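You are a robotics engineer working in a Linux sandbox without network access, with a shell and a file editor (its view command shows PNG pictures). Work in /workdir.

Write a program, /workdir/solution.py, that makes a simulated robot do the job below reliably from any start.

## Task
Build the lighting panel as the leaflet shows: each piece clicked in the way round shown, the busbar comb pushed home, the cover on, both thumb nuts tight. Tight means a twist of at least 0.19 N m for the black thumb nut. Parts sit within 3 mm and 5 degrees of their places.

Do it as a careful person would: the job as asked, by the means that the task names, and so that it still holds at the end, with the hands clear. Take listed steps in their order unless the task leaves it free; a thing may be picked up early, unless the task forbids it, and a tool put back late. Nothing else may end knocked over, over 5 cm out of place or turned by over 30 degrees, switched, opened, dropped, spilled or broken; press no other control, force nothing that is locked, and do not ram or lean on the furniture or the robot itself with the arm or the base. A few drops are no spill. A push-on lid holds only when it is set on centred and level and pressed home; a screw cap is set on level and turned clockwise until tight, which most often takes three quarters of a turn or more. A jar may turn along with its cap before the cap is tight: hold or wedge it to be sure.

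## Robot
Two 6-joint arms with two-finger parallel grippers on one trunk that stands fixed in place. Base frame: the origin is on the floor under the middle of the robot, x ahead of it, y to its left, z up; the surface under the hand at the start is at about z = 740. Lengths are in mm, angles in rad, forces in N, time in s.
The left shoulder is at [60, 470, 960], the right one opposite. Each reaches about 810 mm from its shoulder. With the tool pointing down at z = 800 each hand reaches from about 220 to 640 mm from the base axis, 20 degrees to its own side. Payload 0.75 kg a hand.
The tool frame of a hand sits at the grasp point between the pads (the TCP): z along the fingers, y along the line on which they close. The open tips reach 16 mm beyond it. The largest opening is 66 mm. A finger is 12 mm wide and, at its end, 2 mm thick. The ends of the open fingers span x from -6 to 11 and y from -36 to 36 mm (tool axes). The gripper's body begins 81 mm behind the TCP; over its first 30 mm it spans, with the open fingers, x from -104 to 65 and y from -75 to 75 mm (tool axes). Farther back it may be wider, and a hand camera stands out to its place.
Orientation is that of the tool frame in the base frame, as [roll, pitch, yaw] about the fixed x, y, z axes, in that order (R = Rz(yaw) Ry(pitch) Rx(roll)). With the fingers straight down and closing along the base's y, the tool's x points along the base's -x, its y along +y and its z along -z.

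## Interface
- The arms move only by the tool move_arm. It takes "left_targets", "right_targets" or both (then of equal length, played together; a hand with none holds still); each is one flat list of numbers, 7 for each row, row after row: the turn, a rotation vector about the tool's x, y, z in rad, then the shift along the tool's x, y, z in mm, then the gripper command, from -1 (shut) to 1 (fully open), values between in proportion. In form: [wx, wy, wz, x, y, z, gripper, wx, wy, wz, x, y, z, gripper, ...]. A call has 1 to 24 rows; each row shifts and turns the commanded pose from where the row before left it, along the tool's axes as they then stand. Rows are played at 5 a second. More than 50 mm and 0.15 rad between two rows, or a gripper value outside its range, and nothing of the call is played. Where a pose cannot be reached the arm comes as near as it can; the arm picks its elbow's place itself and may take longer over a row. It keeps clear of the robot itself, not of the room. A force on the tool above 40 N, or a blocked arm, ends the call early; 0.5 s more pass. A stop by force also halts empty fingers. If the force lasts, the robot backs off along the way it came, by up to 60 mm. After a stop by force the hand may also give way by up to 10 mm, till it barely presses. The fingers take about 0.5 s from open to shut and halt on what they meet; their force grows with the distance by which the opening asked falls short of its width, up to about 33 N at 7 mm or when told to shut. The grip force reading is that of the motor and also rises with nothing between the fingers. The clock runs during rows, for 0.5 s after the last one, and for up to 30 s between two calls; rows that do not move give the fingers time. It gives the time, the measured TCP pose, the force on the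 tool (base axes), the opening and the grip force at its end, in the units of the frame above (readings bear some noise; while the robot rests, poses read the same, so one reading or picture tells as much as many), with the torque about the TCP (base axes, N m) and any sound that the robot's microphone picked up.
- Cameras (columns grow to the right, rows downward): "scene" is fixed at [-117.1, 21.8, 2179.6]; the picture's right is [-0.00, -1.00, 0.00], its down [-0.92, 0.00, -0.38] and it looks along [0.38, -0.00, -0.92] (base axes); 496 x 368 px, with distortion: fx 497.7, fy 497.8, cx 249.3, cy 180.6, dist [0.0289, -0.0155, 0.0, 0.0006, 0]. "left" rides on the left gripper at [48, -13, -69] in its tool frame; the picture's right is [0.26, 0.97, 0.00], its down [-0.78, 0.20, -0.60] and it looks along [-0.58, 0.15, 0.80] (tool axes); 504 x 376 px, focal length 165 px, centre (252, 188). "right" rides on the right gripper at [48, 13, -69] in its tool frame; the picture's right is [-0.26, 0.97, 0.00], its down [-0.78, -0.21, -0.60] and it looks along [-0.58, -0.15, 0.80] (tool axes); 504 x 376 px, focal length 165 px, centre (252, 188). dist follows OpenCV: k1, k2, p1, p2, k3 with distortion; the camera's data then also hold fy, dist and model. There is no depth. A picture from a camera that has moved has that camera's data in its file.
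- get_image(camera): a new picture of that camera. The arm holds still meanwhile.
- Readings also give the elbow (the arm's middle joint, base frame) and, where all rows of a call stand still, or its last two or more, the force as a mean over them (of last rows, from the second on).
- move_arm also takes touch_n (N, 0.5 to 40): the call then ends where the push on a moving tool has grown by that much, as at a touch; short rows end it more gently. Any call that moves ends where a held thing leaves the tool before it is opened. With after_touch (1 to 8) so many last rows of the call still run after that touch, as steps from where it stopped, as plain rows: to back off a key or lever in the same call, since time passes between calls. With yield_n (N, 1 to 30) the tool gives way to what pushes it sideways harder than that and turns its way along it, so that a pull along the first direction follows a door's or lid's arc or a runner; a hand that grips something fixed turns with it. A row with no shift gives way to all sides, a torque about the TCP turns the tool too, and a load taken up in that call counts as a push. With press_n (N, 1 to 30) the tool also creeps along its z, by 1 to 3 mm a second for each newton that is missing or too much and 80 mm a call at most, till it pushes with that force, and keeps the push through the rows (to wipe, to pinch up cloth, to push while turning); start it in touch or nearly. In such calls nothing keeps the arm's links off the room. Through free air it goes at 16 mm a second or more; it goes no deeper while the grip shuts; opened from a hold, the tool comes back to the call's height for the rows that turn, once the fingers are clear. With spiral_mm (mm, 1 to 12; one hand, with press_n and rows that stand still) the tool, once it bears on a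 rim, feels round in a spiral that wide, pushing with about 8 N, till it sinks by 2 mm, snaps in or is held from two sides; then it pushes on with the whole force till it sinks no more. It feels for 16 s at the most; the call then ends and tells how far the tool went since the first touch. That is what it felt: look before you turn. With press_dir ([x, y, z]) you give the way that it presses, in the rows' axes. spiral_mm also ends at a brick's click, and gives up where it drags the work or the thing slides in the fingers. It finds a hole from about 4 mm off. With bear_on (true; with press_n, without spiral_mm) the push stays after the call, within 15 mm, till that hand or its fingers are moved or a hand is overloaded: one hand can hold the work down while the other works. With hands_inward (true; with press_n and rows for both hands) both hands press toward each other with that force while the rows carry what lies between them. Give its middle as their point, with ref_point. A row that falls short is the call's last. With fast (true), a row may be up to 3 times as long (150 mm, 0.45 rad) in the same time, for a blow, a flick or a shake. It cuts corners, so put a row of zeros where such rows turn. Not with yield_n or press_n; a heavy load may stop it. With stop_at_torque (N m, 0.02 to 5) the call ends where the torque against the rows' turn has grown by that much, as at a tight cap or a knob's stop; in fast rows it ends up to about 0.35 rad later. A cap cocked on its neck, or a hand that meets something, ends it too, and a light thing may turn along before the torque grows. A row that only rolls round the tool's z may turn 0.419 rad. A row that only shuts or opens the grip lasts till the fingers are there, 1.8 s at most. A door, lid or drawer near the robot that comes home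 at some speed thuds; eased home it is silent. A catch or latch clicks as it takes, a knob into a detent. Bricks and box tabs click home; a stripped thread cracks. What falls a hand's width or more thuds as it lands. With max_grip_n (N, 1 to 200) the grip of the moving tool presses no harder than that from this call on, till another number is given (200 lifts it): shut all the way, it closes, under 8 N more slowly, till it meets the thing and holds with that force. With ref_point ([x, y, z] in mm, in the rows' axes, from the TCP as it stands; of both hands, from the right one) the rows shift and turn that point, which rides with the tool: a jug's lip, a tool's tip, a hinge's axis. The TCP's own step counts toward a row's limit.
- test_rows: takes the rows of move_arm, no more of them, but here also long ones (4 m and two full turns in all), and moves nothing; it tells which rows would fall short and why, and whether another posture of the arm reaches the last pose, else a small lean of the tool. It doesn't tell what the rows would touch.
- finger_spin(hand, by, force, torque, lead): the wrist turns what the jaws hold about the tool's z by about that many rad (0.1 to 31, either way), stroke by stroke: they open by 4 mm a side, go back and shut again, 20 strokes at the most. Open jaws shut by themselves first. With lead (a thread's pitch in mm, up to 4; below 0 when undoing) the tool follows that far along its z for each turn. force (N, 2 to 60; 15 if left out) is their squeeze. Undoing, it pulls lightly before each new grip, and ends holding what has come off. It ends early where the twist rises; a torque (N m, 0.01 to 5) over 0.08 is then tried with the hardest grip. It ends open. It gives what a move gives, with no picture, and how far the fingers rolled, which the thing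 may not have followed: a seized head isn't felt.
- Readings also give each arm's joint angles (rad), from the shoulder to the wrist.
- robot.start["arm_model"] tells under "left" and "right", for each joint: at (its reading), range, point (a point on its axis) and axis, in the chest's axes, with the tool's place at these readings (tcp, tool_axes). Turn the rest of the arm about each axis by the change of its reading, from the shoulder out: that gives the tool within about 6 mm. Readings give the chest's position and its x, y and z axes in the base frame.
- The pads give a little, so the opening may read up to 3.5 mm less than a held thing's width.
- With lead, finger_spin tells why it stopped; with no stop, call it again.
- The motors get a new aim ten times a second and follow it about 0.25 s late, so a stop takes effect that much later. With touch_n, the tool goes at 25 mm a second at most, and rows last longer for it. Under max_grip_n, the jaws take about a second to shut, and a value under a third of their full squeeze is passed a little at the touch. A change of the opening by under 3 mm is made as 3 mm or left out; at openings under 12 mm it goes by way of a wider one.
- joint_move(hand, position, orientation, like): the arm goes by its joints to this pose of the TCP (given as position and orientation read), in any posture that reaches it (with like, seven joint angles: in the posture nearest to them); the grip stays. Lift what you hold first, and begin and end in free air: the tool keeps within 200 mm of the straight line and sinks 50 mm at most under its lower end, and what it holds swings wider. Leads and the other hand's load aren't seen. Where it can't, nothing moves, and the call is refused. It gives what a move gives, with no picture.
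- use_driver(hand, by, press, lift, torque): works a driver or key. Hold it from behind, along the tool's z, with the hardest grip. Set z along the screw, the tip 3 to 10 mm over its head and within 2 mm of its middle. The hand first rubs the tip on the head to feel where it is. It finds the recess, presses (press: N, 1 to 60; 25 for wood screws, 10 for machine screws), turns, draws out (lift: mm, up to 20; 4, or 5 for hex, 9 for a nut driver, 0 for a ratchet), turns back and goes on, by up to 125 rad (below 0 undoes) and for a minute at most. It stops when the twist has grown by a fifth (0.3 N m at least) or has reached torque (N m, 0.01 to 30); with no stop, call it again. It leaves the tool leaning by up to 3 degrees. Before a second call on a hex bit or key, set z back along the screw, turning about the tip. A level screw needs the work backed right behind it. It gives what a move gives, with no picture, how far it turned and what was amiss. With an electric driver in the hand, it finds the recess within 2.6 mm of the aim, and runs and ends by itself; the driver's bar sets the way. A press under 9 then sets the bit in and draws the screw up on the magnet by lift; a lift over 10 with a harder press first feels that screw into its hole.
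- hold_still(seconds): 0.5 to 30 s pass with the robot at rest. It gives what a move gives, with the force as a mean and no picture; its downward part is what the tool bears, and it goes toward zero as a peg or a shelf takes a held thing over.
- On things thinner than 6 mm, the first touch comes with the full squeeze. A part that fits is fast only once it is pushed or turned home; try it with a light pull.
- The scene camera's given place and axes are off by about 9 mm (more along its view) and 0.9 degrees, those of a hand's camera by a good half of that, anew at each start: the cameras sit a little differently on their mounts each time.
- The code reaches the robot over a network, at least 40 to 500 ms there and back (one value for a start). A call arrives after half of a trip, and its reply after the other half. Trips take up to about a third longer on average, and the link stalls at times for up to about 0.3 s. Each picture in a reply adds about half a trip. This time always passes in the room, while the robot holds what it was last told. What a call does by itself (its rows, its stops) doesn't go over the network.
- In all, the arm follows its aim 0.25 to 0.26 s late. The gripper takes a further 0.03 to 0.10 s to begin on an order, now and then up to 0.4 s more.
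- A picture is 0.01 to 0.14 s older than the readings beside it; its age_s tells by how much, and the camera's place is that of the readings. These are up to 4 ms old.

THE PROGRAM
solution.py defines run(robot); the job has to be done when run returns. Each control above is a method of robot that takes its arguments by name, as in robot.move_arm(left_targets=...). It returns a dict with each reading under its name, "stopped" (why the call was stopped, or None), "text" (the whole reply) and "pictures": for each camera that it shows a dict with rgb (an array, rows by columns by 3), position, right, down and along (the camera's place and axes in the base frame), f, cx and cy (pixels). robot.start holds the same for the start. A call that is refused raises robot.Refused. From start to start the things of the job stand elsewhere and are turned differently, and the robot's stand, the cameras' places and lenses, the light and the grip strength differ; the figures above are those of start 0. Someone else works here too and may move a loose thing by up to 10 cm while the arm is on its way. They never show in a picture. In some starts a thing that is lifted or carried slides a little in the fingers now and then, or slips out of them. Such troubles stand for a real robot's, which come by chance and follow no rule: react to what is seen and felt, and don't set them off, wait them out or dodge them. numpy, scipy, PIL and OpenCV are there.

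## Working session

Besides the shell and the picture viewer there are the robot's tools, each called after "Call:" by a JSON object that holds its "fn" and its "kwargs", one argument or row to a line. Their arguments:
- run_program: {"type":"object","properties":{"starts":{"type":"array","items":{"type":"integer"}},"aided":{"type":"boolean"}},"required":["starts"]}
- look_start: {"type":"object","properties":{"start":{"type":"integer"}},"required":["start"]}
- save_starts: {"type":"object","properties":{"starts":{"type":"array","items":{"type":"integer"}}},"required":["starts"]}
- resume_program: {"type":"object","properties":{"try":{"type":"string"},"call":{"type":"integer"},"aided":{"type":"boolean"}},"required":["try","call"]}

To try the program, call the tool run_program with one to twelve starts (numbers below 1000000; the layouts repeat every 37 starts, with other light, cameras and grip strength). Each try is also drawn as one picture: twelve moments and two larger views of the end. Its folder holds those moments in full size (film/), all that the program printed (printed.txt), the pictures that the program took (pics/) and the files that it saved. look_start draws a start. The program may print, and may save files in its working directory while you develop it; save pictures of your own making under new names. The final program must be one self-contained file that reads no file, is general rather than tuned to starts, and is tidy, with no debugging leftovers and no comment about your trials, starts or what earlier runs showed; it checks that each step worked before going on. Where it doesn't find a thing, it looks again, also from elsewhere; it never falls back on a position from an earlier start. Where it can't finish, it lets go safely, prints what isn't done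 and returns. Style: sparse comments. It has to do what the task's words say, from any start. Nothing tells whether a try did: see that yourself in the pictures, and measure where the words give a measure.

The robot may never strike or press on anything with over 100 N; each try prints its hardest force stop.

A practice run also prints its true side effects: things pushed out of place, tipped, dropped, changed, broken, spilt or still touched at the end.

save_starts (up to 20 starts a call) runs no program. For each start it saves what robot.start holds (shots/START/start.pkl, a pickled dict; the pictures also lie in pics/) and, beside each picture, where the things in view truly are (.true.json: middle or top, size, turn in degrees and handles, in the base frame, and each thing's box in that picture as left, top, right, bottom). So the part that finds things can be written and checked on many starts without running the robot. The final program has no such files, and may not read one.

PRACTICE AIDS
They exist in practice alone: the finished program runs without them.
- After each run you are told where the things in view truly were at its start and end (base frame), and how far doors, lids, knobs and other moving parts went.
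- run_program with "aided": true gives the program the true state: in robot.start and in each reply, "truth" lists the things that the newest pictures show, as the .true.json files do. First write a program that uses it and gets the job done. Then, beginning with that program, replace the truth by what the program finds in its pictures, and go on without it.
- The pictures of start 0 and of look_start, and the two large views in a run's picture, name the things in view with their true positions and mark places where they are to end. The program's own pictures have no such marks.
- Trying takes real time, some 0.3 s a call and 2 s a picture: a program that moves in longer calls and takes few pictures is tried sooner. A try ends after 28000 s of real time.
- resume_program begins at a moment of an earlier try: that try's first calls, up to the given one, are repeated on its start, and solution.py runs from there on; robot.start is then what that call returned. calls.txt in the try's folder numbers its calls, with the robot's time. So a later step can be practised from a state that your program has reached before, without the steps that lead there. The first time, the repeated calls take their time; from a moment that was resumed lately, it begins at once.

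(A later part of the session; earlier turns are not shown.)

```bash
cd /workdir && cat src/80_plan.py
```

```text
# ---------------------------------------------------------------- planning

BALLS = np.array([(3, 2, 11, 6), (2.5, 4, 1, 8), (2, 8, -11, 12), (0, 13, -27, 17), (0, 18, -48, 23), (0, 18, -68, 23)])
PALM_BALLS = np.array([(0, y, -92, 27) for y in (-55, -20, 20, 55)]
                      + [(42, 0, -85, 33), (-40, 0, -122, 34), (-80, 0, -117, 34), (0, 0, -140, 42), (0, 0, -190, 42)])
REGRASP, HANDOVER, ASKEW = 3.0, 3.5, 8.0
SWEEP, TRIM = 27 * DEG, 3 * DEG


class Grasps:
    """The ways to hold a kind of part: tool poses in its frame, with their widths, openings and costs."""

    def __init__(self, kind, arms):
        rows = []
        for middle, axis, half, penalty in kind.faces:
            y, (u, v) = np.eye(3)[axis], np.delete(np.eye(3), axis, 0)
            width = 2.0 * half[axis]
            for a in np.arange(0, 360, 15 if penalty else 5 if kind is NUT else 10) * DEG:
                z = np.cos(a) * u + np.sin(a) * v
                inside = np.array(half) - 1.8 - 5 * np.abs(np.cross(y, z))
                deepest = min(13.0, *(inside / np.abs(z + 1e-9))[np.abs(z) > 0.3])
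                for flip in BOTH:
                    R = np.c_[np.cross(flip * y, z), flip * y, z]
                    depths = np.arange(deepest, min(deepest, 0) - 0.1, -1.0)
                    G = np.array([frame(R, middle + d * z - R @ (TIP * [kind is not NUT, 1, 1])) for d in depths])
                    pts = spanned(G, hand_points(width + 4))
                    good = np.flatnonzero(clearance(pts, BERTH * 0.6, [(kind.shape, np.eye(4))], -1e3) > 1.2)
                    rows += [(G[k], width, min(66.0, width + 14), penalty + 0.06 * max(0, 9 - depths[k])) for k in good[:5:4]]
        self.kind = kind
        self.pose, self.width, self.opening, self.cost = (np.array(column) for column in zip(*rows))
        self.hand = np.array([apply(G, hand_points(w)) for G, w in zip(self.pose, self.opening)])
        self.askew = np.zeros(len(rows))
        self.passing, self.pitches = self.handovers(*arms)

    def including(self, G):
        """A copy with the present grasp as a last one, which costs more the further it is from a proper one."""
        away = np.linalg.norm(self.pose[:, :3, 3] - G[:3, 3], axis=1) + 35 * np.linalg.norm(self.pose[:, :3, :3] - G[:3, :3], axis=(1, 2))
        more, k = copy.copy(self), np.r_[np.arange(len(away)), away.argmin()]
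        for name in ('pose', 'width', 'opening', 'cost', 'hand', 'askew'):
            setattr(more, name, getattr(self, name)[k])
        more.passing, more.pitches = self.passing[k][:, k], self.pitches[k][:, k]
        more.askew[-1] = ASKEW * (away.min() > 12 or G[:3, 1] @ more.pose[-1, :3, 1] < np.cos(7 * DEG))
        more.pose[-1], more.hand[-1], more.cost[-1] = G, apply(G, hand_points(more.opening[-1])), np.inf
        return more

    def meeting(self, left, right, pitch):
        """Poses in the air in which the two hands can hold the part by these grasps."""
        a, b = self.pose[left], self.pose[right]
        across = b[:, :3, 2] - a[:, :3, 2]
        across /= np.linalg.norm(across, axis=1)[:, None]
        ahead = a[:, :3, 2] + b[:, :3, 2] + 1e-3 * a[:, :3, 0]
        ahead -= across * (ahead * across).sum(1)[:, None]
        ahead /= np.linalg.norm(ahead, axis=1)[:, None]
        M = np.tile(np.eye(4), (len(a), 1, 1))
        M[:, :3, :3] = rot(Y * pitch) @ np.stack([ahead, across, np.cross(ahead, across)], axis=1)
        M[:, :3, 3] = np.array([380.0, 0, 950]) - M[:, :3, :3] @ self.kind.shape.centre
        return M

    def handovers(self, left_arm, right_arm):
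        """Cost and pitch of a handover for each left and right grasp."""
        n = len(self.pose)
        fingers = [np.array([np.c_[on_finger(BALLS[:, :3], w, s), BALLS[:, 3]] for w in self.opening]) for s in BOTH]
        balls = np.concatenate([*fingers, np.tile(PALM_BALLS, (n, 1, 1))], axis=1)
        centres, radii = spanned(self.pose, balls[..., :3]).astype(np.float32), balls[0, :, 3]
        cost, pitches = np.full((n, n), np.inf), np.zeros((n, n))
        for i in range(n * (self.kind is not COVER)):
            j = np.flatnonzero(self.pose[:, :3, 2] @ self.pose[i, :3, 2] < 0.3)
            squares = (centres[j] ** 2).sum(2)[..., None] + (centres[i] ** 2).sum(1) - 2 * centres[j] @ centres[i].T
            room = (np.sqrt(np.maximum(squares, 0)) - radii[:, None] - radii).min((1, 2))
            cost[i, j] = np.where(room > 6, np.exp(-room / 15) * 1.5 + 5 * (self.kind in (COMB, NUT)), np.inf)
        left, right = np.nonzero(np.isfinite(cost))
        options = np.array([0.6, 1.1, 1.55])
        ease = np.array([effort(left_arm, M @ self.pose[left], 0.1, spare=12) + effort(right_arm, M @ self.pose[right], 0.1, spare=12)
                         for M in (self.meeting(left, right, pitch) for pitch in options)])
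        cost[left, right] += ease.min(0)
        pitches[left, right] = options[ease.argmin(0)]
        return cost, pitches


def effort(arm, M, lean=0.6, rise=25, spare=2.0):
    """Cost of working at these tool poses; infinite where the arm cannot get there and away."""
    behind, above = M.copy(), M.copy()
    behind[..., :3, 3] -= 45 * M[..., :3, 2]
    above[..., 2, 3] += rise
    room = arm.room(M)
    fine = (room > spare) & (arm.room(behind) > spare - 4) & (arm.room(above) > spare - 3)
    tilt = np.arccos(np.clip(-M[..., 2, 2], -1, 1))
    cost = lean * (tilt / (45 * DEG)) ** 2 + (0.6 + 2 * lean * lean) * np.exp(-np.maximum(room, 0) / 14)
    return np.where(fine, cost + 100 * np.maximum(overreach(arm, M), 0), np.inf)


def overreach(arm, M):
    """How far the shoulder is past the angle that leaves it the travel for a firm push."""
    return (arm.solve(M) - arm.offset)[..., 1] - (HIGH[1] - 0.055)


def sweep_room(M, sweep, things):
    """The room that fingers, open round a nut, have when rolled both ways from these poses."""
    return np.min([clearance(spanned(M @ frame(rot(Z * s * sweep)), hand_points(34)), 0.0, things) for s in BOTH], axis=0)


class Plan:
    """The cheapest chain of picks, set-downs and handovers that brings a part to its seat; move is the first of them."""

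    def __init__(self, bench, thing, grasps, seat, failures=()):
        self.bench, self.thing, self.arms, self.things = bench, thing, list(bench.arms.values()), bench.scenery(thing)
        self.holder = next((a for a, arm in enumerate(self.arms) if arm.load is thing), None)
        g = self.grasps = grasps if self.holder is None else grasps.including(inv(self.arms[self.holder].hold))
        self.slack = np.isinf(g.cost) * 2.5
        self.seats = [seat @ turn for turn in thing.kind.turns[::12 if thing.kind is NUT else 1]]
        seated = np.array([[self.seating(arm, seat) for seat in self.seats] for arm in self.arms])
        self.seat_of, self.seated = seated.argmin(1), seated.min(1) + g.askew
        self.shunned = {what: np.zeros_like(self.seated) for what in ('take', 'set', 'pass', 'fit')}
        for what, arm, G in filter(None, failures):
            self.shunned[what][self.arms.index(arm)] += 3.0 * (np.linalg.norm(g.pose[:, :3, :3] - G[:3, :3], axis=(1, 2)) < 0.3)
        self.seated += self.shunned['fit']
        self.spots, self.staged, self.checked = [], np.zeros((0, *self.seated.shape)), set()
        if self.holder is None:
            self.first, self.starts = self.taking(thing.pose)
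        else:
            self.first = np.full(self.seated.shape, np.inf)
            self.first[self.holder, -1] = 0
        if (self.first + self.seated).min() >= REGRASP + 1 + self.first.min() + self.seated.min() < np.inf:
            self.stage()
        while self.solve():
            pass

    def tight(self, cost, M, pts):
        """Adds a cost for little room round the hand, where there is a cost."""
        k = np.flatnonzero(np.isfinite(cost))
        if len(k):
            pts = pts(k)
            room = np.minimum(*[clearance(pts - d * M[k, None, :3, 2], BERTH, self.things) for d in (0, 22)])
            cost[k] += np.where(room + self.slack[k] > 0.9, np.exp(-np.maximum(room, 0) / 3), np.inf)
        return cost

    def seating(self, arm, seat):
        g, kind = self.grasps, self.thing.kind
        M = seat @ g.pose
        cost = effort(arm, M, 1.2, kind.rise, 4 - 1.5 * self.slack)
        lean = np.arccos(np.clip(-g.pose[:, 2, 2], -1, 1))
        cost[(lean > kind.lean + 2 * DEG * self.slack) | (np.abs(g.pose[:, 1, 1]) < 0.9) | (overreach(arm, M) > 0)] = np.inf
        if kind is NUT:
            cost += (lean / (5 * DEG)) ** 2 + np.where(np.abs(arm.solve(M) - arm.offset)[:, 5] < 2.54, 0, np.inf)
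            cost += np.maximum(3 - sweep_room(M, SWEEP, self.things[:1]), 0) / 3
        return self.tight(cost, M, lambda k: spanned(M[k], np.array([hand_points(w + 5) for w in g.width[k]])))

    def taking(self, pose, coarse=1):
        """For each arm and grasp, the cost of taking the part at this pose, and the pose; a nut may be taken any way round."""
        g, kind = self.grasps, self.thing.kind
        poses = np.array([pose @ turn for turn in kind.turns[:12 if kind is NUT else 1:coarse]])
        costs = np.array([[self.tight(effort(arm, P @ g.pose) + g.cost + self.shunned['take'][a], P @ g.pose, lambda k: apply(P, g.hand[k]))
                           for a, arm in enumerate(self.arms)] for P in poses])
        return costs.min(0), poses[costs.argmin(0)]

    def dragging(self, ways):
        """Arm, tool pose and shift for drawing the part to a better place, and the first of these ways that will do:
        true for the fingertips behind the part, false for on its top."""
        thing, options = self.thing, []
        body = apply(thing.pose, thing.kind.skin)
        for a, far in itertools.product(np.arange(0, 360, 30) * DEG, (25, 50, 80, 120)):
            shift = far * np.array([np.cos(a), np.sin(a), 0])
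            room = clearance(body + np.linspace(0, 1, 2 + far // 8)[:, None, None] * shift, 0.0, self.things, 0)
            reach = min(norm((thing.middle + shift - arm.root)[:2]) for arm in self.arms)
            inside = self.bench.within(thing.middle + shift) > min(self.bench.within(thing.middle), 20)
            if inside and room.min() > min(room[0] - 0.5, 3):
                taking = min(self.taking(shifted(thing.pose, shift), 3)[0].min(), 6)
                options.append((taking + max(reach - 600, 0) / 25 - room[-1] / 8 + far / 60, shift))
        options.sort(key=lambda option: option[0])
        tops = Relief([(thing.shape, thing.pose)], thing.middle, thing.shape.radius + 6).places
        flat = (tops[..., 2] - cv2.erode(tops[..., 2], np.ones((6, 6))) < 4) & (tops[..., 2] > body[:, 2].min() + 5)
        tops = tops[::3, ::3][flat[::3, ::3]]
        tops = tops[np.argsort(np.linalg.norm(tops - thing.middle, axis=1))[:30]]
        foot, lengths = np.r_[thing.middle[:2], body[:, 2].min() + 1], np.arange(8, thing.shape.radius + 30, 3)
        for (_, shift), hooked in itertools.product(options[:8], ways):
            best = self.drawing(foot - np.outer(lengths, unit(shift)) if hooked else tops, shift, 2.5 if hooked else 0.5)
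            if best:
                return *best, shift, hooked
        return None

    def drawing(self, spots, shift, berth):
        """The arm and tool pose that best draw the shut fingertips from one of these spots by a shift."""
        thing, Rs, found = self.thing, attitudes((0, 15, 30, 40, 50)), []
        toes = np.array([R @ TIP - Z * 5 * abs(R[2, 0]) for R in Rs])
        M = np.array([frame(R, spot - toe) for spot in spots for R, toe in zip(Rs, toes)]).reshape(-1, 4, 4)
        ends = M + np.outer(np.r_[shift, 0], [0, 0, 0, 1])
        off = np.repeat(np.linalg.norm((spots - thing.middle)[:, :2], axis=1), len(Rs))
        for arm in self.arms:
            cost = effort(arm, M) + effort(arm, ends) + off / 10 + 2 * np.abs(M[:, 2, 1])
            for k in np.argsort(cost)[:min(1500, np.isfinite(cost).sum())]:
                hand = apply(shifted(M[k], Z * 3), hand_points(0))
                if (clearance(hand[None], BERTH, [(thing.shape, thing.pose)], -1e3)[0] > berth
                        and clearance(hand + np.linspace(0, 1, 7)[:, None, None] * shift, BERTH, self.things).min() > 2):
                    found.append((cost[k], arm, M[k]))
                    break
        return found and min(found, key=lambda option: option[0])[1:]

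    def stage(self):
        """Poses at free places, with the cost of each grasp there; neighbours are checked when one is chosen."""
        g, kind = self.grasps, self.thing.kind
        spots, costs = [], []
        places = self.bench.free_places(self.thing)
        for R in kind.rests:
            low = (apply(kind.resting(R, np.zeros(2)), g.hand)[..., 2] - TABLE - BERTH).min(1) + self.slack
            k = np.flatnonzero(low > 1.2)
            M = np.array([kind.resting(rot(Z * a * DEG) @ R, p, p[2]) for p, _ in places for a in range(0, 360, 30)]).reshape(-1, 4, 4)
            cost = np.full((len(M), 2, len(g.pose)), np.inf)
            for a, arm in enumerate(self.arms):
                cost[:, a, k] = (effort(arm, M[:, None] @ g.pose[k], spare=8 - 2 * self.slack[k]) + np.exp(-low[k] / 3)
                                 + np.repeat([c for _, c in places], 12)[:, None])
            spots.append(M)
            costs.append(cost)
        self.spots, self.staged = np.concatenate(spots), np.concatenate(costs)

    def solve(self):
        """Finds the cheapest chain; true if it uses a place that had yet to be checked, so that it must be found anew."""
        g = self.grasps
        passing = np.array([g.passing, g.passing.T]) + g.askew[:, None] + self.shunned['pass'][::-1, None]
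        levels = [(self.seated, None, None, None)]
        for _ in range(4):
            value = levels[-1][0]
            down = self.staged + (self.staged + value + g.cost).min((1, 2))[:, None, None]
            over = passing + (value + g.cost)[::-1, None]
            options = np.array([value, down.min(0, initial=np.inf) + REGRASP + self.shunned['set'], over.min(2) + HANDOVER])
            levels.append((options.min(0), options.argmin(0), down, over))
        total = self.first + levels[-1][0]
        self.cost, self.moves, used = total.min(), [], set()
        if self.cost == np.inf:
            return False
        a, k = np.unravel_index(total.argmin(), total.shape)
        if self.holder is None:
            self.moves.append(('take', self.arms[a], k, self.starts[a, k]))
        for (value, *_), (_, choice, down, over) in reversed(list(itertools.pairwise(levels))):
            if choice[a, k] == 1:
                s = down[:, a, k].argmin()
                self.moves.append(('set', self.arms[a], k, self.spots[s]))
                used.add((s, a))
                a, k = np.unravel_index((self.staged[s] + value + g.cost).argmin(), value.shape)
                self.moves.append(('take', self.arms[a], k, self.spots[s]))
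                used.add((s, a))
            elif choice[a, k] == 2:
                other = over[a, k].argmin()
                left, right = (other, k) if a else (k, other)
                a, k = 1 - a, other
                self.moves.append(('pass', self.arms[a], k, g.meeting([left], [right], g.pitches[left, right])[0]))
        self.moves.append(('fit', self.arms[a], k, self.seats[self.seat_of[a, k]]))
        used -= self.checked
        for s, a in used:
            self.tight(self.staged[s, a], self.spots[s] @ g.pose, lambda k: apply(self.spots[s], g.hand[k]))
        self.checked |= used
        return bool(used)
```

```bash
cd /workdir && cat src/90_job.py
```

```text
# ---------------------------------------------------------------- handling

IN_HAND = spread((1.5, 0.7, 1.5), (1, 3, 1.5)), spread((5, 1, 5), (2, 10, 4))
UPRIGHT = spread((1.5, 0.3, 1.0), 0.3), spread((4, 0.3, 3), (0.3, 2, 0.3))
SHOW = []


def say(*words):
    print(*[np.round(w, 1) if isinstance(w, np.ndarray) else round(float(w), 2) if isinstance(w, (float, np.floating)) else w for w in words])


def six(t):
    return np.r_[t[:3], t[3:] / DEG]


class Hands:
    """Picking up, handing over and setting down. A grasp is (tool pose in the part's frame, width, opening)."""

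    def __init__(self, bench):
        self.bench = bench

    def close_in(self, arm, thing, grasp, pose):
        """Moves in from behind a grasp and shuts the fingers on the part."""
        G, width, opening = grasp
        M, before = pose @ G, thing.pose
        arm.grip = opening / 33 - 1

        def untouched():
            return norm(gap(before, thing.pose, thing.shape.centre)[:3]) < 4

        depths = np.arange(15, 61, 3)
        fingers = np.array([apply(back(G, depth), hand_points(width - 8)) for depth in depths])
        entry = depths[(clearance(fingers, 0.0, [(thing.shape, np.eye(4))], -1e3) > 0).argmax()]
        arm.line(back(M, entry + 2))
        for short, within in {entry: 2.5, 15: 2.5, 0: 1.3}.items():
            if untouched():
                arm.settle(back(M, short), TIP, within, 3)
        say('   near', entry, six(gap(M, arm.pose, TIP)), six(gap(before, thing.pose)))
        hold = inv(arm.pose) @ pose
        hold[1, 3] -= apply(hold, G[:3, 3])[1]
        if untouched() and norm(gap(M, arm.pose, TIP)[:3]) < 7:
            arm.jaws(0, rest=1)
        say('   in width', arm.width, width)
        if not -4.5 < arm.width - width < 3:
            arm.jaws(opening, rest=1)
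            arm.line(back(M, entry + 30))
            raise Trouble('the fingers missed the %s' % thing.kind.name)
        arm.load, arm.hold, arm.taken, arm.misfit = thing, hold, hold, False
        arm.span = width - 5, max(width, arm.width) + 3

    def approach(self, arm, thing, M):
        """Goes to a pose behind M and gives the pose that the part is seen in from there."""
        bench, kind, before = self.bench, thing.kind, thing.pose
        bench.park(bench.other(arm))
        arm.grip = 1.0
        M = back(M, 45)
        bench.travel(arm, arm.raised(arm.solve(M), max(0.0, TABLE + 75 - M[2, 3])))
        view = bench.picture(arm)
        bench.observe(view)
        if thing not in bench.loose or thing.kind is not kind or norm(gap(before, thing.pose)[3:]) > 0.3:
            raise Changed('the %s is not as it was' % kind.name)
        fit = Fit(view, thing.shape, thing.pose, thing.doubt, bench.scenery(thing))
        weight = weigh([view], thing.shape, fit.pose, bench.scenery(thing))
        say('   look', fit.share, np.array(weight), six(gap(before, fit.pose)), thing.margin)
        SHOW.append((view, [(thing.shape, fit.pose)]))
        if not plausible(kind, fit.share, weight, 0.65):
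            bench.forget(thing, thing.doubt is not ON_BENCH)
            raise Changed('the %s is not where it was' % kind.name)
        return fit.pose

    def drag(self, thing, arm, M, shift, hooked):
        local = inv(thing.pose) @ M
        M = self.approach(arm, thing, M) @ local
        arm.grip = -1.0
        arm.line(shifted(back(M, 8), Z * (22 if hooked else 5)))
        arm.settle(shifted(M, Z * 4), TIP, 2.0, 3)
        if not hooked:
            arm.bear(shifted(M, -Z), TIP, [-Z * 2, -Z * 4])
        say('   drag', hooked, shift, six(gap(M, arm.pose, TIP)), arm.force)
        start = arm.pose
        arm.line(shifted(start, shift), 0.3, force=unit(shift) if hooked else 3 * unit(shift) - 7 * Z)
        say('   dragged', six(gap(M, arm.pose, TIP)), arm.force)
        slack = 5 * hooked * unit(shift)
        thing.pose = shifted(thing.pose, gap(start, arm.pose, TIP)[:3] * [1, 1, 0] - slack)
        arm.relax()
        arm.line(shifted(back(arm.pose, 30), Z * 25 - 2 * slack))
        arm.jaws(66, rest=1)
        self.bench.observe(self.bench.picture(arm))

    def grasp(self, arm, thing, grasp, pose):
        thing.pose = pose
        seen = self.approach(arm, thing, pose @ grasp[0])
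        level = thing.kind is NUT and abs(pose[2, 2]) > 0.999
        try:
            self.close_in(arm, thing, grasp, frame((pose if level else seen)[:3, :3], seen[:3, 3]))
        except Trouble:
            self.bench.forget(thing, True)
            raise

    def take(self, arm, thing, grasp, pose):
        self.grasp(arm, thing, grasp, pose)
        arm.line(shifted(arm.pose, Z * 28))
        self.inspect(arm)

    def inspect(self, arm):
        """Measures how the part sits in the fingers, where it may have slid or swung, and gives the view."""
        bench, thing, tool = self.bench, arm.load, arm.pose
        view, kind, others = bench.picture(arm), thing.kind, bench.scenery(thing)
        A = carry(tool[:3, 3], thing.middle) @ np.kron(np.eye(2), tool[:3, :3])

        def fitted(hold, cov):
            return Fit(view, thing.shape, tool @ hold, A @ cov @ A.T, others)

        def evidence(fit):
            return fit.share * fit.support * weigh([view], thing.shape, fit.pose, others).agreement

        fits = list(map(fitted, (arm.taken, arm.hold), UPRIGHT if kind is NUT else IN_HAND))
        fit = max(fits, key=lambda f: f.share + 0.04 * (f is fits[0]))
        if fit.share < 0.55:
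            moves = [np.r_[-slide * tool[2, :3] * [1, 0, 1], Y * swing] for slide in (0, 10, 20) for swing in np.arange(-1.6, 1.7, 0.4)]
            other = max((fitted(twisted(arm.hold, move, TIP - 7 * Z), IN_HAND[1]) for move in moves), key=evidence)
            say('   wide', evidence(fit), evidence(other))
            fit = other if evidence(other) > 1.6 * max(map(evidence, fits)) + 4 else fit
        change = gap(thing.pose, fit.pose, thing.shape.centre)
        thing.pose = fit.pose
        thing.vote(view, others, True)
        bench.sort_out(FAMILY[kind])
        say('   held', *[f.share for f in fits], fit.share, six(change), arm.width, thing.margin)
        SHOW.append((view, [(thing.shape, fit.pose)]))
        arm.hold, mistaken = inv(tool) @ thing.pose, thing.kind is not kind or not np.allclose(thing.pose, fit.pose)
        if mistaken or fit is not fits[0]:
            arm.taken = arm.hold
        if mistaken or norm(change[:3]) > 9 or norm(change[3:]) > 7 * DEG:
            raise Changed('the %s is not held as was thought' % kind.name)
        return view

    def carry(self, arm, pose):
        M = pose @ inv(arm.hold)
        if arm.room(M) < -2:
            raise Trouble('the %s cannot be carried there' % arm.load.kind.name)
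        self.bench.travel(arm, arm.solve(M))
        return self.inspect(arm)

    def release(self, arm, extra=14):
        arm.load = None
        with contextlib.suppress(Trouble):
            arm.relax()
        arm.jaws(arm.width + extra, rest=1)
        arm.line(back(arm.pose, 42))

    def shed(self, arm):
        """Lowers whatever is in the fingers onto a free spot and lets go."""
        bench, thing = self.bench, arm.load
        arm.span = -1, 70
        low = min(apply(thing.pose, thing.kind.skin)[:, 2].min(), (apply(arm.pose, hand_points(arm.width))[:, 2] - BERTH).min())
        places = [np.r_[thing.middle[:2], TABLE]] + [p for p, _ in bench.free_places(thing)]
        M = np.array([shifted(arm.pose, np.r_[(p - thing.middle)[:2], p[2] + 4 - low]) for p in places])
        merit = [min(bench.within(p), 70) / 20 - norm(p - thing.middle) / 200 for p in places]
        goal = M[(np.minimum(arm.room(M), 4) + 3 * np.minimum(bench.room(arm, M), 4) + merit).argmax()]
        with contextlib.suppress(Trouble):
            bench.park(bench.other(arm))
            bench.travel(arm, arm.raised(arm.solve(goal), 35))
            for height in range(26, -15, -8):
                arm.nudge(apply(goal, TIP) + Z * height, TIP)
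                if apply(arm.pose, TIP)[2] > apply(goal, TIP)[2] + height + 4:
                    break
        bench.forget(thing, True)
        self.release(arm, 25)

    def lay(self, arm, thing, grasp, pose):
        bench = self.bench
        bench.park(bench.other(arm))
        bench.observe(self.carry(arm, shifted(pose, Z * 25)))
        M, middle = pose @ inv(arm.hold), apply(arm.hold, thing.shape.centre)
        if bench.room(arm, M[None], load=False)[0] < -2.5 or clearance(apply(pose, thing.kind.skin)[None], 0.0, bench.scenery(thing), 0)[0] < -0.5:
            raise Changed('no room to set the %s down' % thing.kind.name)
        arm.line(shifted(M, Z * 5))
        for depth in (1, 3, 5):
            goal = apply(shifted(M, -Z * depth), middle)
            arm.nudge(np.r_[apply(arm.pose, middle)[:2], goal[2]], middle)
            if apply(arm.pose, middle)[2] > goal[2] + 1.5:
                break
        say('   down', depth, six(gap(M, arm.pose, middle)), arm.force)
        self.release(arm)
        thing.pose = settled(thing.kind, thing.pose)

    def receive(self, arm, thing, grasp, pose):
        bench, giver = self.bench, self.bench.other(arm)
        bench.park(arm)
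        self.carry(giver, pose)
        arm.grip, M = grasp[2] / 33 - 1, thing.pose @ grasp[0]
        far = next((d for d in (120, 95, 70) if arm.room(back(M, d)) > 0), 45)
        bench.travel(arm, arm.solve(back(M, far)))
        giver.misfit = True
        self.close_in(arm, thing, grasp, thing.pose)
        self.release(giver)
        bench.park(giver)
        self.inspect(arm)

    def press(self, spot, way, attitudes, width, forces, travel=0.0):
        """Pushes with the fingertips from a spot of the panel on, ever harder, until something snaps."""
        bench, base = self.bench, self.bench.survey.base
        M = base @ np.array([frame(R, spot - R @ TIP) for R in attitudes])
        way, options = base[:3, :3] @ way, []
        for arm in bench.arms.values():
            cost = effort(arm, M, 0.8)
            for k in np.flatnonzero(np.isfinite(cost) & (overreach(arm, M) <= 0)):
                room = bench.room(arm, np.array([shifted(M[k], -4 * way), back(shifted(M[k], -4 * way), 25)]), width).min()
                options += [(cost[k] + 2 * np.exp(-room / 2), arm, M[k])] * int(room > -1)
        if not options:
            raise Trouble('found no way to press')
        _, arm, M = min(options, key=lambda option: option[0])
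        bench.park(bench.other(arm))
        arm.grip = width / 33 - 1
        bench.travel(arm, arm.solve(back(shifted(M, -5 * way), 30)))
        view = bench.picture(arm)
        fit = Fit(view, bench.panel, base, bench.survey.doubt(view), bench.scenery()[1:])
        SHOW.append((view, [(bench.panel, fit.pose)]))
        M = fit.pose @ inv(base) @ M
        arm.line(shifted(M, -5 * way))
        arm.settle(shifted(M, -4 * way), TIP, 1.2, 4)
        say('   press', arm.hand, fit.share, six(fit.twist), six(gap(M, arm.pose, TIP)))
        if travel:
            M = shifted(M, way * travel)
            arm.line(M, 0.25)
            arm.settle(M, TIP, 2.0, 2)
        bench.heard = ''
        with contextlib.suppress(Trouble):
            for force in forces:
                if not bench.clicked:
                    arm.bear(M, TIP, [unit(way - 0.3 * Z) * force * k for k in (0.6, 1)])
                    say('   pushed', force, gap(M, arm.pose, TIP)[:3] @ base[:3, :3], arm.force @ base[:3, :3])
        arm.relax()
        arm.line(shifted(arm.pose, -5 * way))
        arm.line(back(arm.pose, 35))
        return arm
```

```bash
cd /workdir && cat src/92_fit.py
```

```text
# ---------------------------------------------------------------- fitting

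FIRM = (8, 15, 20, 24, 28, 32)
SPOTS = np.mgrid[-3:3.1:0.5, -3:3.1:0.5].reshape(2, -1).T


class Seating:
    """Brings a held part into its seat. Offsets and misses are in the base's axes."""

    def __init__(self, hands, arm, seat, lean=np.zeros(3)):
        self.hands, self.bench, self.arm, self.seat, self.lean = hands, hands.bench, arm, seat, lean
        self.local, self.axes = inv(self.bench.survey.base) @ seat, self.bench.survey.base[:3, :3]

    @property
    def foot(self):
        return self.arm.hold[:3, 3]

    @property
    def miss(self):
        t = gap(self.seat, self.arm.pose @ self.arm.hold)
        return np.r_[t[:3] @ self.axes, t[3:] @ self.axes / DEG]

    def tool(self, offset):
        return shifted(self.seat, self.axes @ offset) @ inv(self.arm.hold)

    def sight(self, view=None):
        """Measures the part and the seat in one picture."""
        bench = self.bench
        view = view or self.hands.inspect(self.arm)
        fit = Fit(view, bench.panel, bench.survey.base, bench.survey.doubt(view), bench.scenery()[1:])
        SHOW[-1][1].append((bench.panel, fit.pose))
        self.seat = fit.pose @ self.local
        say('   panel', fit.share, six(fit.twist), 'miss', self.miss)

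    def arrive(self, way):
        """Follows the offsets of a way in, looking at each."""
        self.bench.park(self.bench.other(self.arm))
        self.sight(self.hands.carry(self.arm, shifted(self.seat, self.axes @ way[0])))
        for offset in way[1:]:
            self.hover(offset)
            self.sight()
        self.bench.heard = ''

    def hover(self, offset, within=(1.2, 1.2, 2.0)):
        M = self.tool(offset)
        if np.abs(self.miss[3:]).max() > 0.6 or norm(self.miss[:3] - offset) > 14:
            self.arm.line(M)
        self.arm.settle(M, self.foot, np.abs(self.axes @ within), 4)
        say('   hover', np.array(offset), self.miss)

    def bear(self, force, offset, aside=0.8):
        push = self.axes @ (self.lean * aside - Z * force)
        self.arm.bear(self.tool(offset), self.foot, [push / 2, push])
        say('   bear', force, np.array(offset), self.miss, self.arm.force)

    def sink(self, spot):
        """Lowers the part until it rests on something."""
        for _ in range(6):
            goal = self.miss[2] - 5
            self.bear(1.5, (*spot, goal))
            if self.miss[2] > goal + 2:
                break

    def pecks(self, rim, window, tries=7):
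        """Sets the part down at one spot after another; yields whether it has passed the height of the rim."""
        belief, trim = np.exp(-0.5 * (SPOTS ** 2).sum(1) / 1.1 ** 2), np.zeros(2)

        def passes(spots):
            return np.exp(-0.5 * (((spots[..., None, :] - SPOTS) / window) ** 4).sum(-1))

        for k in range(tries):
            spot = SPOTS[(passes(SPOTS) @ belief).argmax()]
            self.hover((*spot, rim + 3), (0.9, 0.8, 2.0))
            self.arm.nudge(self.seat[:3, 3] + self.axes @ (*spot, rim - 2), self.foot)
            say('   nudged', self.miss)
            self.sink(spot + trim)
            yield self.miss[2] < rim - 2.6
            belief *= 1 - 0.9 * passes(self.miss[:2])
            trim = np.clip(trim + 0.5 * (spot - self.miss[:2]), -1.5, 1.5)
            self.arm.relax()
            if k % 2:
                self.hover((*spot, rim + 4))
                self.sight()

    def click(self):
        """Presses ever harder, and a little towards the neighbour, until the part snaps in."""
        for force in (2, *FIRM):
            if not self.bench.clicked and (force > 2 or self.miss[0] * self.lean[0] < -0.7):
                try:
                    self.bear(force, np.clip(self.miss[:3], (-1, -0.5, -20), (0, 0.5, 20)), 3 + 0.05 * force)
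                except Trouble:
                    if not self.bench.clicked:
                        raise
        return self.bench.clicked

    def give_up(self, offset):
        self.arm.misfit = True
        self.arm.line(self.tool((*self.miss[:2], offset[2])))
        raise Trouble('the %s did not go in' % self.arm.load.kind.name)


def way_in(kind):
    if kind in (NEUTRAL, EARTH):
        return [(0, 0, 20), (0, 0, 9)]
    if kind is STOP:
        return [(4, 0, 75), (2.5, 0, 55), (1.5, 0, 10)]
    return [(7 if kind is BLANK else 12, 0, 20), (2.5, 0, 10)]


BUILT = functools.reduce(lambda shape, step: shape.plus(step[0].shape, step[1]), STEPS[2:-2], BASE)
CLIPPED = 12
WAYS = (True, False), (False, True)


class Fitter:
    """Does the job, step by step."""

    def __init__(self, robot):
        self.bench = Bench(robot)
        self.hands, self.unclipped = Hands(self.bench), 0
        self.grasps = functools.cache(lambda kind: Grasps(kind, self.bench.arms.values()))

    @property
    def step(self):
        return len(self.bench.fitted)

    def plan(self, kind, at, failures):
        """The plan for a part of this kind; a nut that the panel would screen off is fetched before it is built up."""
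        bench, base = self.bench, self.bench.survey.base
        for arm in bench.arms.values():
            if arm.load and (arm.load.kind is not kind or arm.misfit):
                self.put_down(arm)
        bench.recall(kind)
        things = [t for t in bench.loose if t.kind is kind]
        if not things:
            raise Trouble('the %s was not found' % kind.name)
        held = [t for t in things if any(arm.load is t for arm in bench.arms.values())] or list(filter(self.in_place, things))
        behind = [t for t in bench.loose if t.kind is NUT and norm((apply(inv(base), t.middle) - (0, 200, 0)) / (260, 150, 100)) < 1]
        for nut in behind if kind is not NUT and not held and len(failures) < 3 else ():
            plan = Plan(bench, nut, self.grasps(NUT), base @ frame(p=STEPS[-1][1]), failures)
            plan.things.append((BUILT, base))
            if plan.moves and plan.taking(nut.pose)[0].min() > plan.first.min() + 1:
                return plan
        seat = base @ frame(p=at + COMB_WAY * (kind is COMB))
        return min((Plan(bench, thing, self.grasps(kind), seat, failures) for thing in held or things), key=lambda p: p.cost)

    def in_place(self, thing):
        """Whether a part lies in the place of this step, or only wants pushing or turning home."""
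        kind, at = STEPS[self.step]
        local = inv(self.bench.survey.base) @ thing.pose
        miss = min((gap(frame(p=at) @ turn, local) for turn in kind.turns), key=lambda t: norm(t[3:]))
        middle, half = {NUT: (Z * 2, (4, 4, 9)), COMB: (COMB_WAY / 2, (3.5, 13, 3.5))}.get(kind, (Z, (3.5, 3.5, 5.5)))
        return thing.kind is kind and (np.abs(miss[:3] - middle) < half).all() and norm(miss[3:]) < 12 * DEG

    def mount(self, thing):
        bench = self.bench
        bench.loose.remove(thing)
        if thing.kind is COVER:
            bench.lid = frame(p=STEPS[self.step][1])
        else:
            bench.panel = bench.panel.plus(thing.shape, STEPS[self.step][1])
        bench.fitted.append(thing.kind)
        bench.heard = ''

    def clip(self, arm, thing, grasp, seat):
        way, on_rail = way_in(thing.kind), thing.kind not in (NEUTRAL, EARTH)
        seating = Seating(self.hands, arm, seat, -X * on_rail)
        seating.arrive(way)
        for k, sunk in enumerate(seating.pecks(4.8, (3.0, 1.0) if on_rail else (0.9, 0.9))):
            if (sunk or k > 2) and seating.click() or (sunk and not on_rail):
                break
        else:
            seating.give_up(way[0])
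        self.hands.release(arm, 9)
        self.secure(thing)

    def thumb(self, kind, at):
        top = kind.shape.bounds[1, 2]
        self.hands.press(np.add(at, (0, 10, 68) if top > 60 else (0, 0, top)), -Z, attitudes((0, 12, 24)), 0, FIRM)

    def secure(self, thing):
        """Presses a part that has not snapped in yet from above."""
        for _ in range(2):
            if not self.bench.clicked:
                self.thumb(*STEPS[self.step])
        if not self.bench.clicked:
            raise Trouble('the %s did not click in' % thing.kind.name)
        self.mount(thing)

    def mend(self):
        """Presses the parts again, the nearest to the newest first, while fewer are heard to be in than should be."""
        clipped, newest = STEPS[:min(self.step, CLIPPED)], STEPS[self.step - 1][1]
        for kind, at in sorted(clipped, key=lambda step: norm(np.subtract(step[1], newest))):
            if self.bench.clicks + self.unclipped < len(clipped):
                with contextlib.suppress(Trouble):
                    self.recover()
                    self.thumb(kind, at)
        self.unclipped, self.bench.heard = max(len(clipped) - self.bench.clicks, 0), ''

    def comb(self, arm, thing, grasp, seat):
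        seating = Seating(self.hands, arm, seat)
        seating.arrive([(0, 0, 45), (0, 0, 10)])
        if not any(seating.pecks(5.0, (0.9, 3.0))):
            seating.give_up((0, 0, 45))
        self.hands.release(arm, 6)
        self.push_home(thing)

    def push_home(self, comb):
        leans = [rot(X * a * DEG) @ rot(Z * s * np.pi / 2) @ DOWN for a in (20, 27, 35, 45, 55) for s in BOTH]
        home, miss = np.array(STEPS[self.step][1]), COMB_WAY
        for forces in ((8, 14, 20), (14, 20, 26), (20, 26, 32)):
            miss = self.placed(comb, self.hands.press(home + (0, miss[1] - 17, 6), Y, leans, 46, forces, 3 - miss[1]))
            if norm(miss[:3]) < 2.5 and norm(miss[3:]) < 4:
                return self.mount(comb)
            if norm(miss[[0, 2]]) > 3 or norm(miss[3:]) > 8:
                break
        raise Trouble('the comb did not go home')

    def placed(self, thing, arm=None):
        """How far the part of this step is seen to be from its place, in mm and degrees."""
        bench, place = self.bench, frame(p=STEPS[self.step][1])
        views = [bench.picture(arm)] if arm else bench.look(thing.middle, 130 + thing.shape.radius)
        if not views:
            raise Trouble('the %s cannot be looked at' % thing.kind.name)
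        view, others = views[0], bench.scenery(thing)[1:]
        base = Fit(view, bench.panel, bench.survey.base, bench.survey.doubt(view), [*others, (thing.shape, bench.survey.base @ place)]).pose
        others.append((bench.panel, base))
        last = inv(bench.survey.base) @ thing.pose
        fits = [Fit(view, thing.shape, base @ pose, spread((2.5, 2.5, 0.5 if thing.kind is COMB else 2.5), 1.5), others)
                for pose in (place, last, shifted(place, (last - place)[:3, 3] / 2))]
        fit = max(fits, key=lambda f: f.share + 0.03 * (f is fits[0]))
        miss = gap(place, inv(base) @ fit.pose) / np.repeat([1, DEG], 3)
        SHOW.append((view, [(thing.shape, fit.pose), (bench.panel, base)]))
        say('   placed', *[f.share for f in fits], np.array(weigh([view], thing.shape, fit.pose, others)), miss)
        if fit.share < 0.3:
            bench.forget(thing, True)
            raise Trouble('the %s is not in its place' % thing.kind.name)
        thing.pose = bench.survey.base @ inv(base) @ fit.pose
        return miss

    def cover(self, arm, thing, grasp, seat):
        seating = Seating(self.hands, arm, seat)
        seating.arrive([(0, 0, 50), (0, 0, 36)])
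        if not any(seating.miss[2] < 2.5 for _ in seating.pecks(22.0, (0.8, 0.8), 10)):
            seating.give_up((0, 0, 50))
        self.hands.release(arm, 9)
        self.check_cover(thing, arm)

    def check_cover(self, cover, arm=None):
        miss = self.placed(cover, arm)
        if norm(miss[:3]) > 3 or norm(miss[3:]) > 2:
            raise Trouble('the cover is not seated')
        self.mount(cover)

    def nut(self, arm, thing, grasp, seat):
        if arm.load:
            seating = Seating(self.hands, arm, seat)
            seating.arrive([(0, 0, 36), (0, 0, 26)])
            self.thread(arm, seating)
            self.tighten(arm, seating.seat[:3, 3])
        else:
            self.hands.grasp(arm, thing, grasp, frame(seat[:3, :3], thing.pose[:3, 3]))
            self.tighten(arm, np.r_[thing.pose[:2, 3], seat[2, 3]])
        miss = self.placed(thing, arm)
        if norm(miss[:2]) > 3 or miss[2] > 2.8:
            raise Trouble('the nut has not run down its stud')
        self.mount(thing)

    def thread(self, arm, seating):
        """Sets the nut down and wriggles it until it drops over the stud."""
        for _ in seating.pecks(14.5, (0.8, 0.8), 24):
            for by in (0.4, -0.8, 0.4):
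                if seating.miss[2] > 12:
                    arm.roll(by)
                    say('   wriggle', seating.miss)
            if seating.miss[2] < 12 and norm(seating.miss[:2]) < 3.5:
                seating.sink(seating.miss[:2])
                if seating.miss[2] < 0.5:
                    arm.line(seating.tool((*seating.miss[:2], 36)))
                    arm.hold = arm.taken = arm.hold @ frame(rot(X * np.pi), Z * 23.4)
                    raise Changed('the nut is upside down')
                if seating.miss[2] < 8.5:
                    return
        seating.give_up((0, 0, 36))

    def tighten(self, arm, foot):
        """Turns the nut in strokes short enough to pass the modules, until two in a row meet a firm twist.
        Near a stroke's end that may be a finger on a module, so the second one must come early."""
        base, R = self.bench.survey.base, arm.pose[:3, :3]
        middle = frame(R, foot + Z * 8.5 - R[:, 2] * TIP[2])
        panel = [(self.bench.panel, shifted(base, foot - apply(base, STEPS[self.step][1])))]
        centre, twists, sweep = (arm.solve(middle) - arm.offset)[5], [0.06] * 5, SWEEP
        while sweep > 5.5 * TRIM and (sweep_room(middle[None], sweep, panel)[0] < 3.2 or abs(centre) + sweep > 2.93):
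            sweep -= TRIM
        firm = tight = misses = turned = 0
        arm.load = None
        arm.relax()
        while not tight and misses < 3 and turned < 48:
            arm.jaws(34, rest=1)
            drag = -arm.roll(centre - sweep - arm.read[5], 0.35)
            sweep = max(sweep - TRIM * (drag > np.median(twists) + 0.17), 4 * TRIM)
            start = middle @ frame(rot(Z * -sweep))
            arm.square(start, TIP)
            arm.settle(start, TIP, 2.5, 3)
            arm.jaws(0, rest=0)
            misses, turned = 0 if 20 < arm.width < 28 else misses + 1, turned + 2 * sweep - 0.14
            before, firm = firm, self.stroke(arm, centre + sweep, twists, firm)
            say('   stroke', turned / 6.28, sweep / DEG, drag, np.array(twists[-3:]) * 100, arm.width, gap(start, arm.pose)[:3],
                (arm.read[5] - centre) / DEG)
            early = arm.read[5] < centre + 10 * DEG
            tight, sweep = before and firm and early, max(sweep - TRIM * (firm and not early), 4 * TRIM)
        self.hands.release(arm, 34 - arm.width)
        if not tight:
            raise Trouble('the nut did not get tight')

    def stroke(self, arm, end, twists, slow):
        """Rolls the wrist on to an angle, noting the twists; true if it stopped at one well above the wrist's own friction."""
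        while (left := end - arm.read[5]) > 0.06 and 20 < arm.width < 28:
            beyond = np.array(twists) - np.median(twists)
            twists.append(arm.roll(min(left, 0.07 if slow or beyond[-1] > 0.1 else 0.32)))
            if twists[-1] - np.median(twists) > (0.26 if (beyond > 0.1).sum() < 25 else 0.22):
                return True
        return False

    def recover(self):
        """Brings the arms into a known state after a trouble."""
        for arm in self.bench.arms.values():
            if arm.emptied:
                arm.span = -1, 70
                arm.jaws(0, rest=1)
                if arm.width > 3:
                    self.hands.shed(arm)
                else:
                    self.bench.forget(arm.load, True)
                    arm.load = None
            if arm.adrift and arm.away:
                with contextlib.suppress(Trouble):
                    arm.push(gap(arm.pose, arm.place(arm.raised(arm.q, 30)))[:3])
                arm.anchor()

    def advance(self):
        """Does the next step."""
        step, failures, changes, drags, finishes = self.step, [], [], 0, 0
        kind, at = STEPS[step]
        fit, finish = {COMB: (self.comb, self.push_home), COVER: (self.cover, self.check_cover),
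                       NUT: (self.nut, None)}.get(kind, (self.clip, self.secure))
        acts = {'take': self.hands.take, 'set': self.hands.lay, 'pass': self.hands.receive, 'fit': fit}
        for _ in range(40):
            move = None
            try:
                self.recover()
                plan = self.plan(kind, at, failures + changes[2:])
                in_place = plan.holder is None and finishes < 3 and self.in_place(plan.thing)
                finishes += in_place
                if in_place and finish:
                    move = ()
                    say('  finish', 'call', self.bench.robot.n)
                    return finish(plan.thing)
                topples = plan.thing.pose[2, 2] > 0.9 and plan.thing.kind in (NUT, BLANK, STOP, *FAMILY[BLUE_BREAKER])
                awkward = not plan.moves or plan.first.min() > 3.5 and not topples
                if plan.holder is None and awkward and not in_place and drags < 6 and (drag := plan.dragging(WAYS[drags % 2])):
                    drags += 1
                    say('  drag', plan.first.min(), 'call', self.bench.robot.n)
                    self.hands.drag(plan.thing, *drag)
                    continue
                if not plan.moves:
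                    if plan.holder is not None:
                        self.put_down(plan.arms[plan.holder])
                    else:
                        self.bench.forget(plan.thing, True)
                    raise Trouble('found no way to bring the %s' % kind.name)
                what, arm, k, pose = plan.moves[-1 if in_place else 0]
                grasp, move = (plan.grasps.pose[k], plan.grasps.width[k], plan.grasps.opening[k]), (what, arm, plan.grasps.pose[k])
                say(' ', ' '.join(w + a.hand[0].upper() for w, a, _, _ in plan.moves), k, 'cost', plan.cost, 'call', self.bench.robot.n,
                    'tilt', np.arccos(min(1, -(pose @ grasp[0])[2, 2])) / DEG, 'room', float(arm.room(pose @ grasp[0])))
                acts[what](arm, plan.thing, grasp, pose)
            except Trouble as trouble:
                say('  trouble at call', self.bench.robot.n)
                print('Setback: %s.' % trouble)
                (changes if isinstance(trouble, Changed) else failures).append(move)
                if len(failures) > 6 or failures.count(None) > 2:
                    break
            if self.step > step:
                return
        raise Trouble('the %s could not be fitted' % kind.name)

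    def put_down(self, arm):
        """Leaves what the arm holds on the bench."""
        for rank in (0, 0, 12, 30):
            plan = Plan(self.bench, arm.load, self.grasps(arm.load.kind), self.bench.survey.base)
            plan.stage()
            costs = plan.staged[:, plan.holder, -1] + plan.staged.min((1, 2))
            if np.isfinite(costs).sum() > rank:
                with contextlib.suppress(Trouble):
                    self.hands.lay(arm, arm.load, None, plan.spots[np.argsort(costs)[rank]])
                self.recover()
            if not arm.load:
                return
        self.hands.shed(arm)

    def leave(self):
        """Lets go of everything and takes the hands away."""
        for arm in sorted(self.bench.arms.values(), key=lambda a: not a.load):
            for _ in range(3):
                try:
                    self.recover()
                    if arm.load:
                        self.put_down(arm)
                    self.bench.park(arm)
                    break
                except (Trouble, self.bench.robot.Refused) as trouble:
                    print('The %s hand was not cleared: %s.' % (arm.hand, trouble))


def run(robot):
    fitter = Fitter(robot)
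    try:
        fitter.bench.take_stock()
        while fitter.step < len(STEPS):
            fitter.advance()
            fitter.mend()
        print('All parts are on, but not all are clicked in.' if fitter.unclipped else 'The panel is built.')
    except (Trouble, robot.Refused) as trouble:
        print('Gave up: %s. Not fitted: %s.' % (trouble, ', '.join(kind.name for kind, _ in STEPS[fitter.step:])))
    finally:
        fitter.leave()
```

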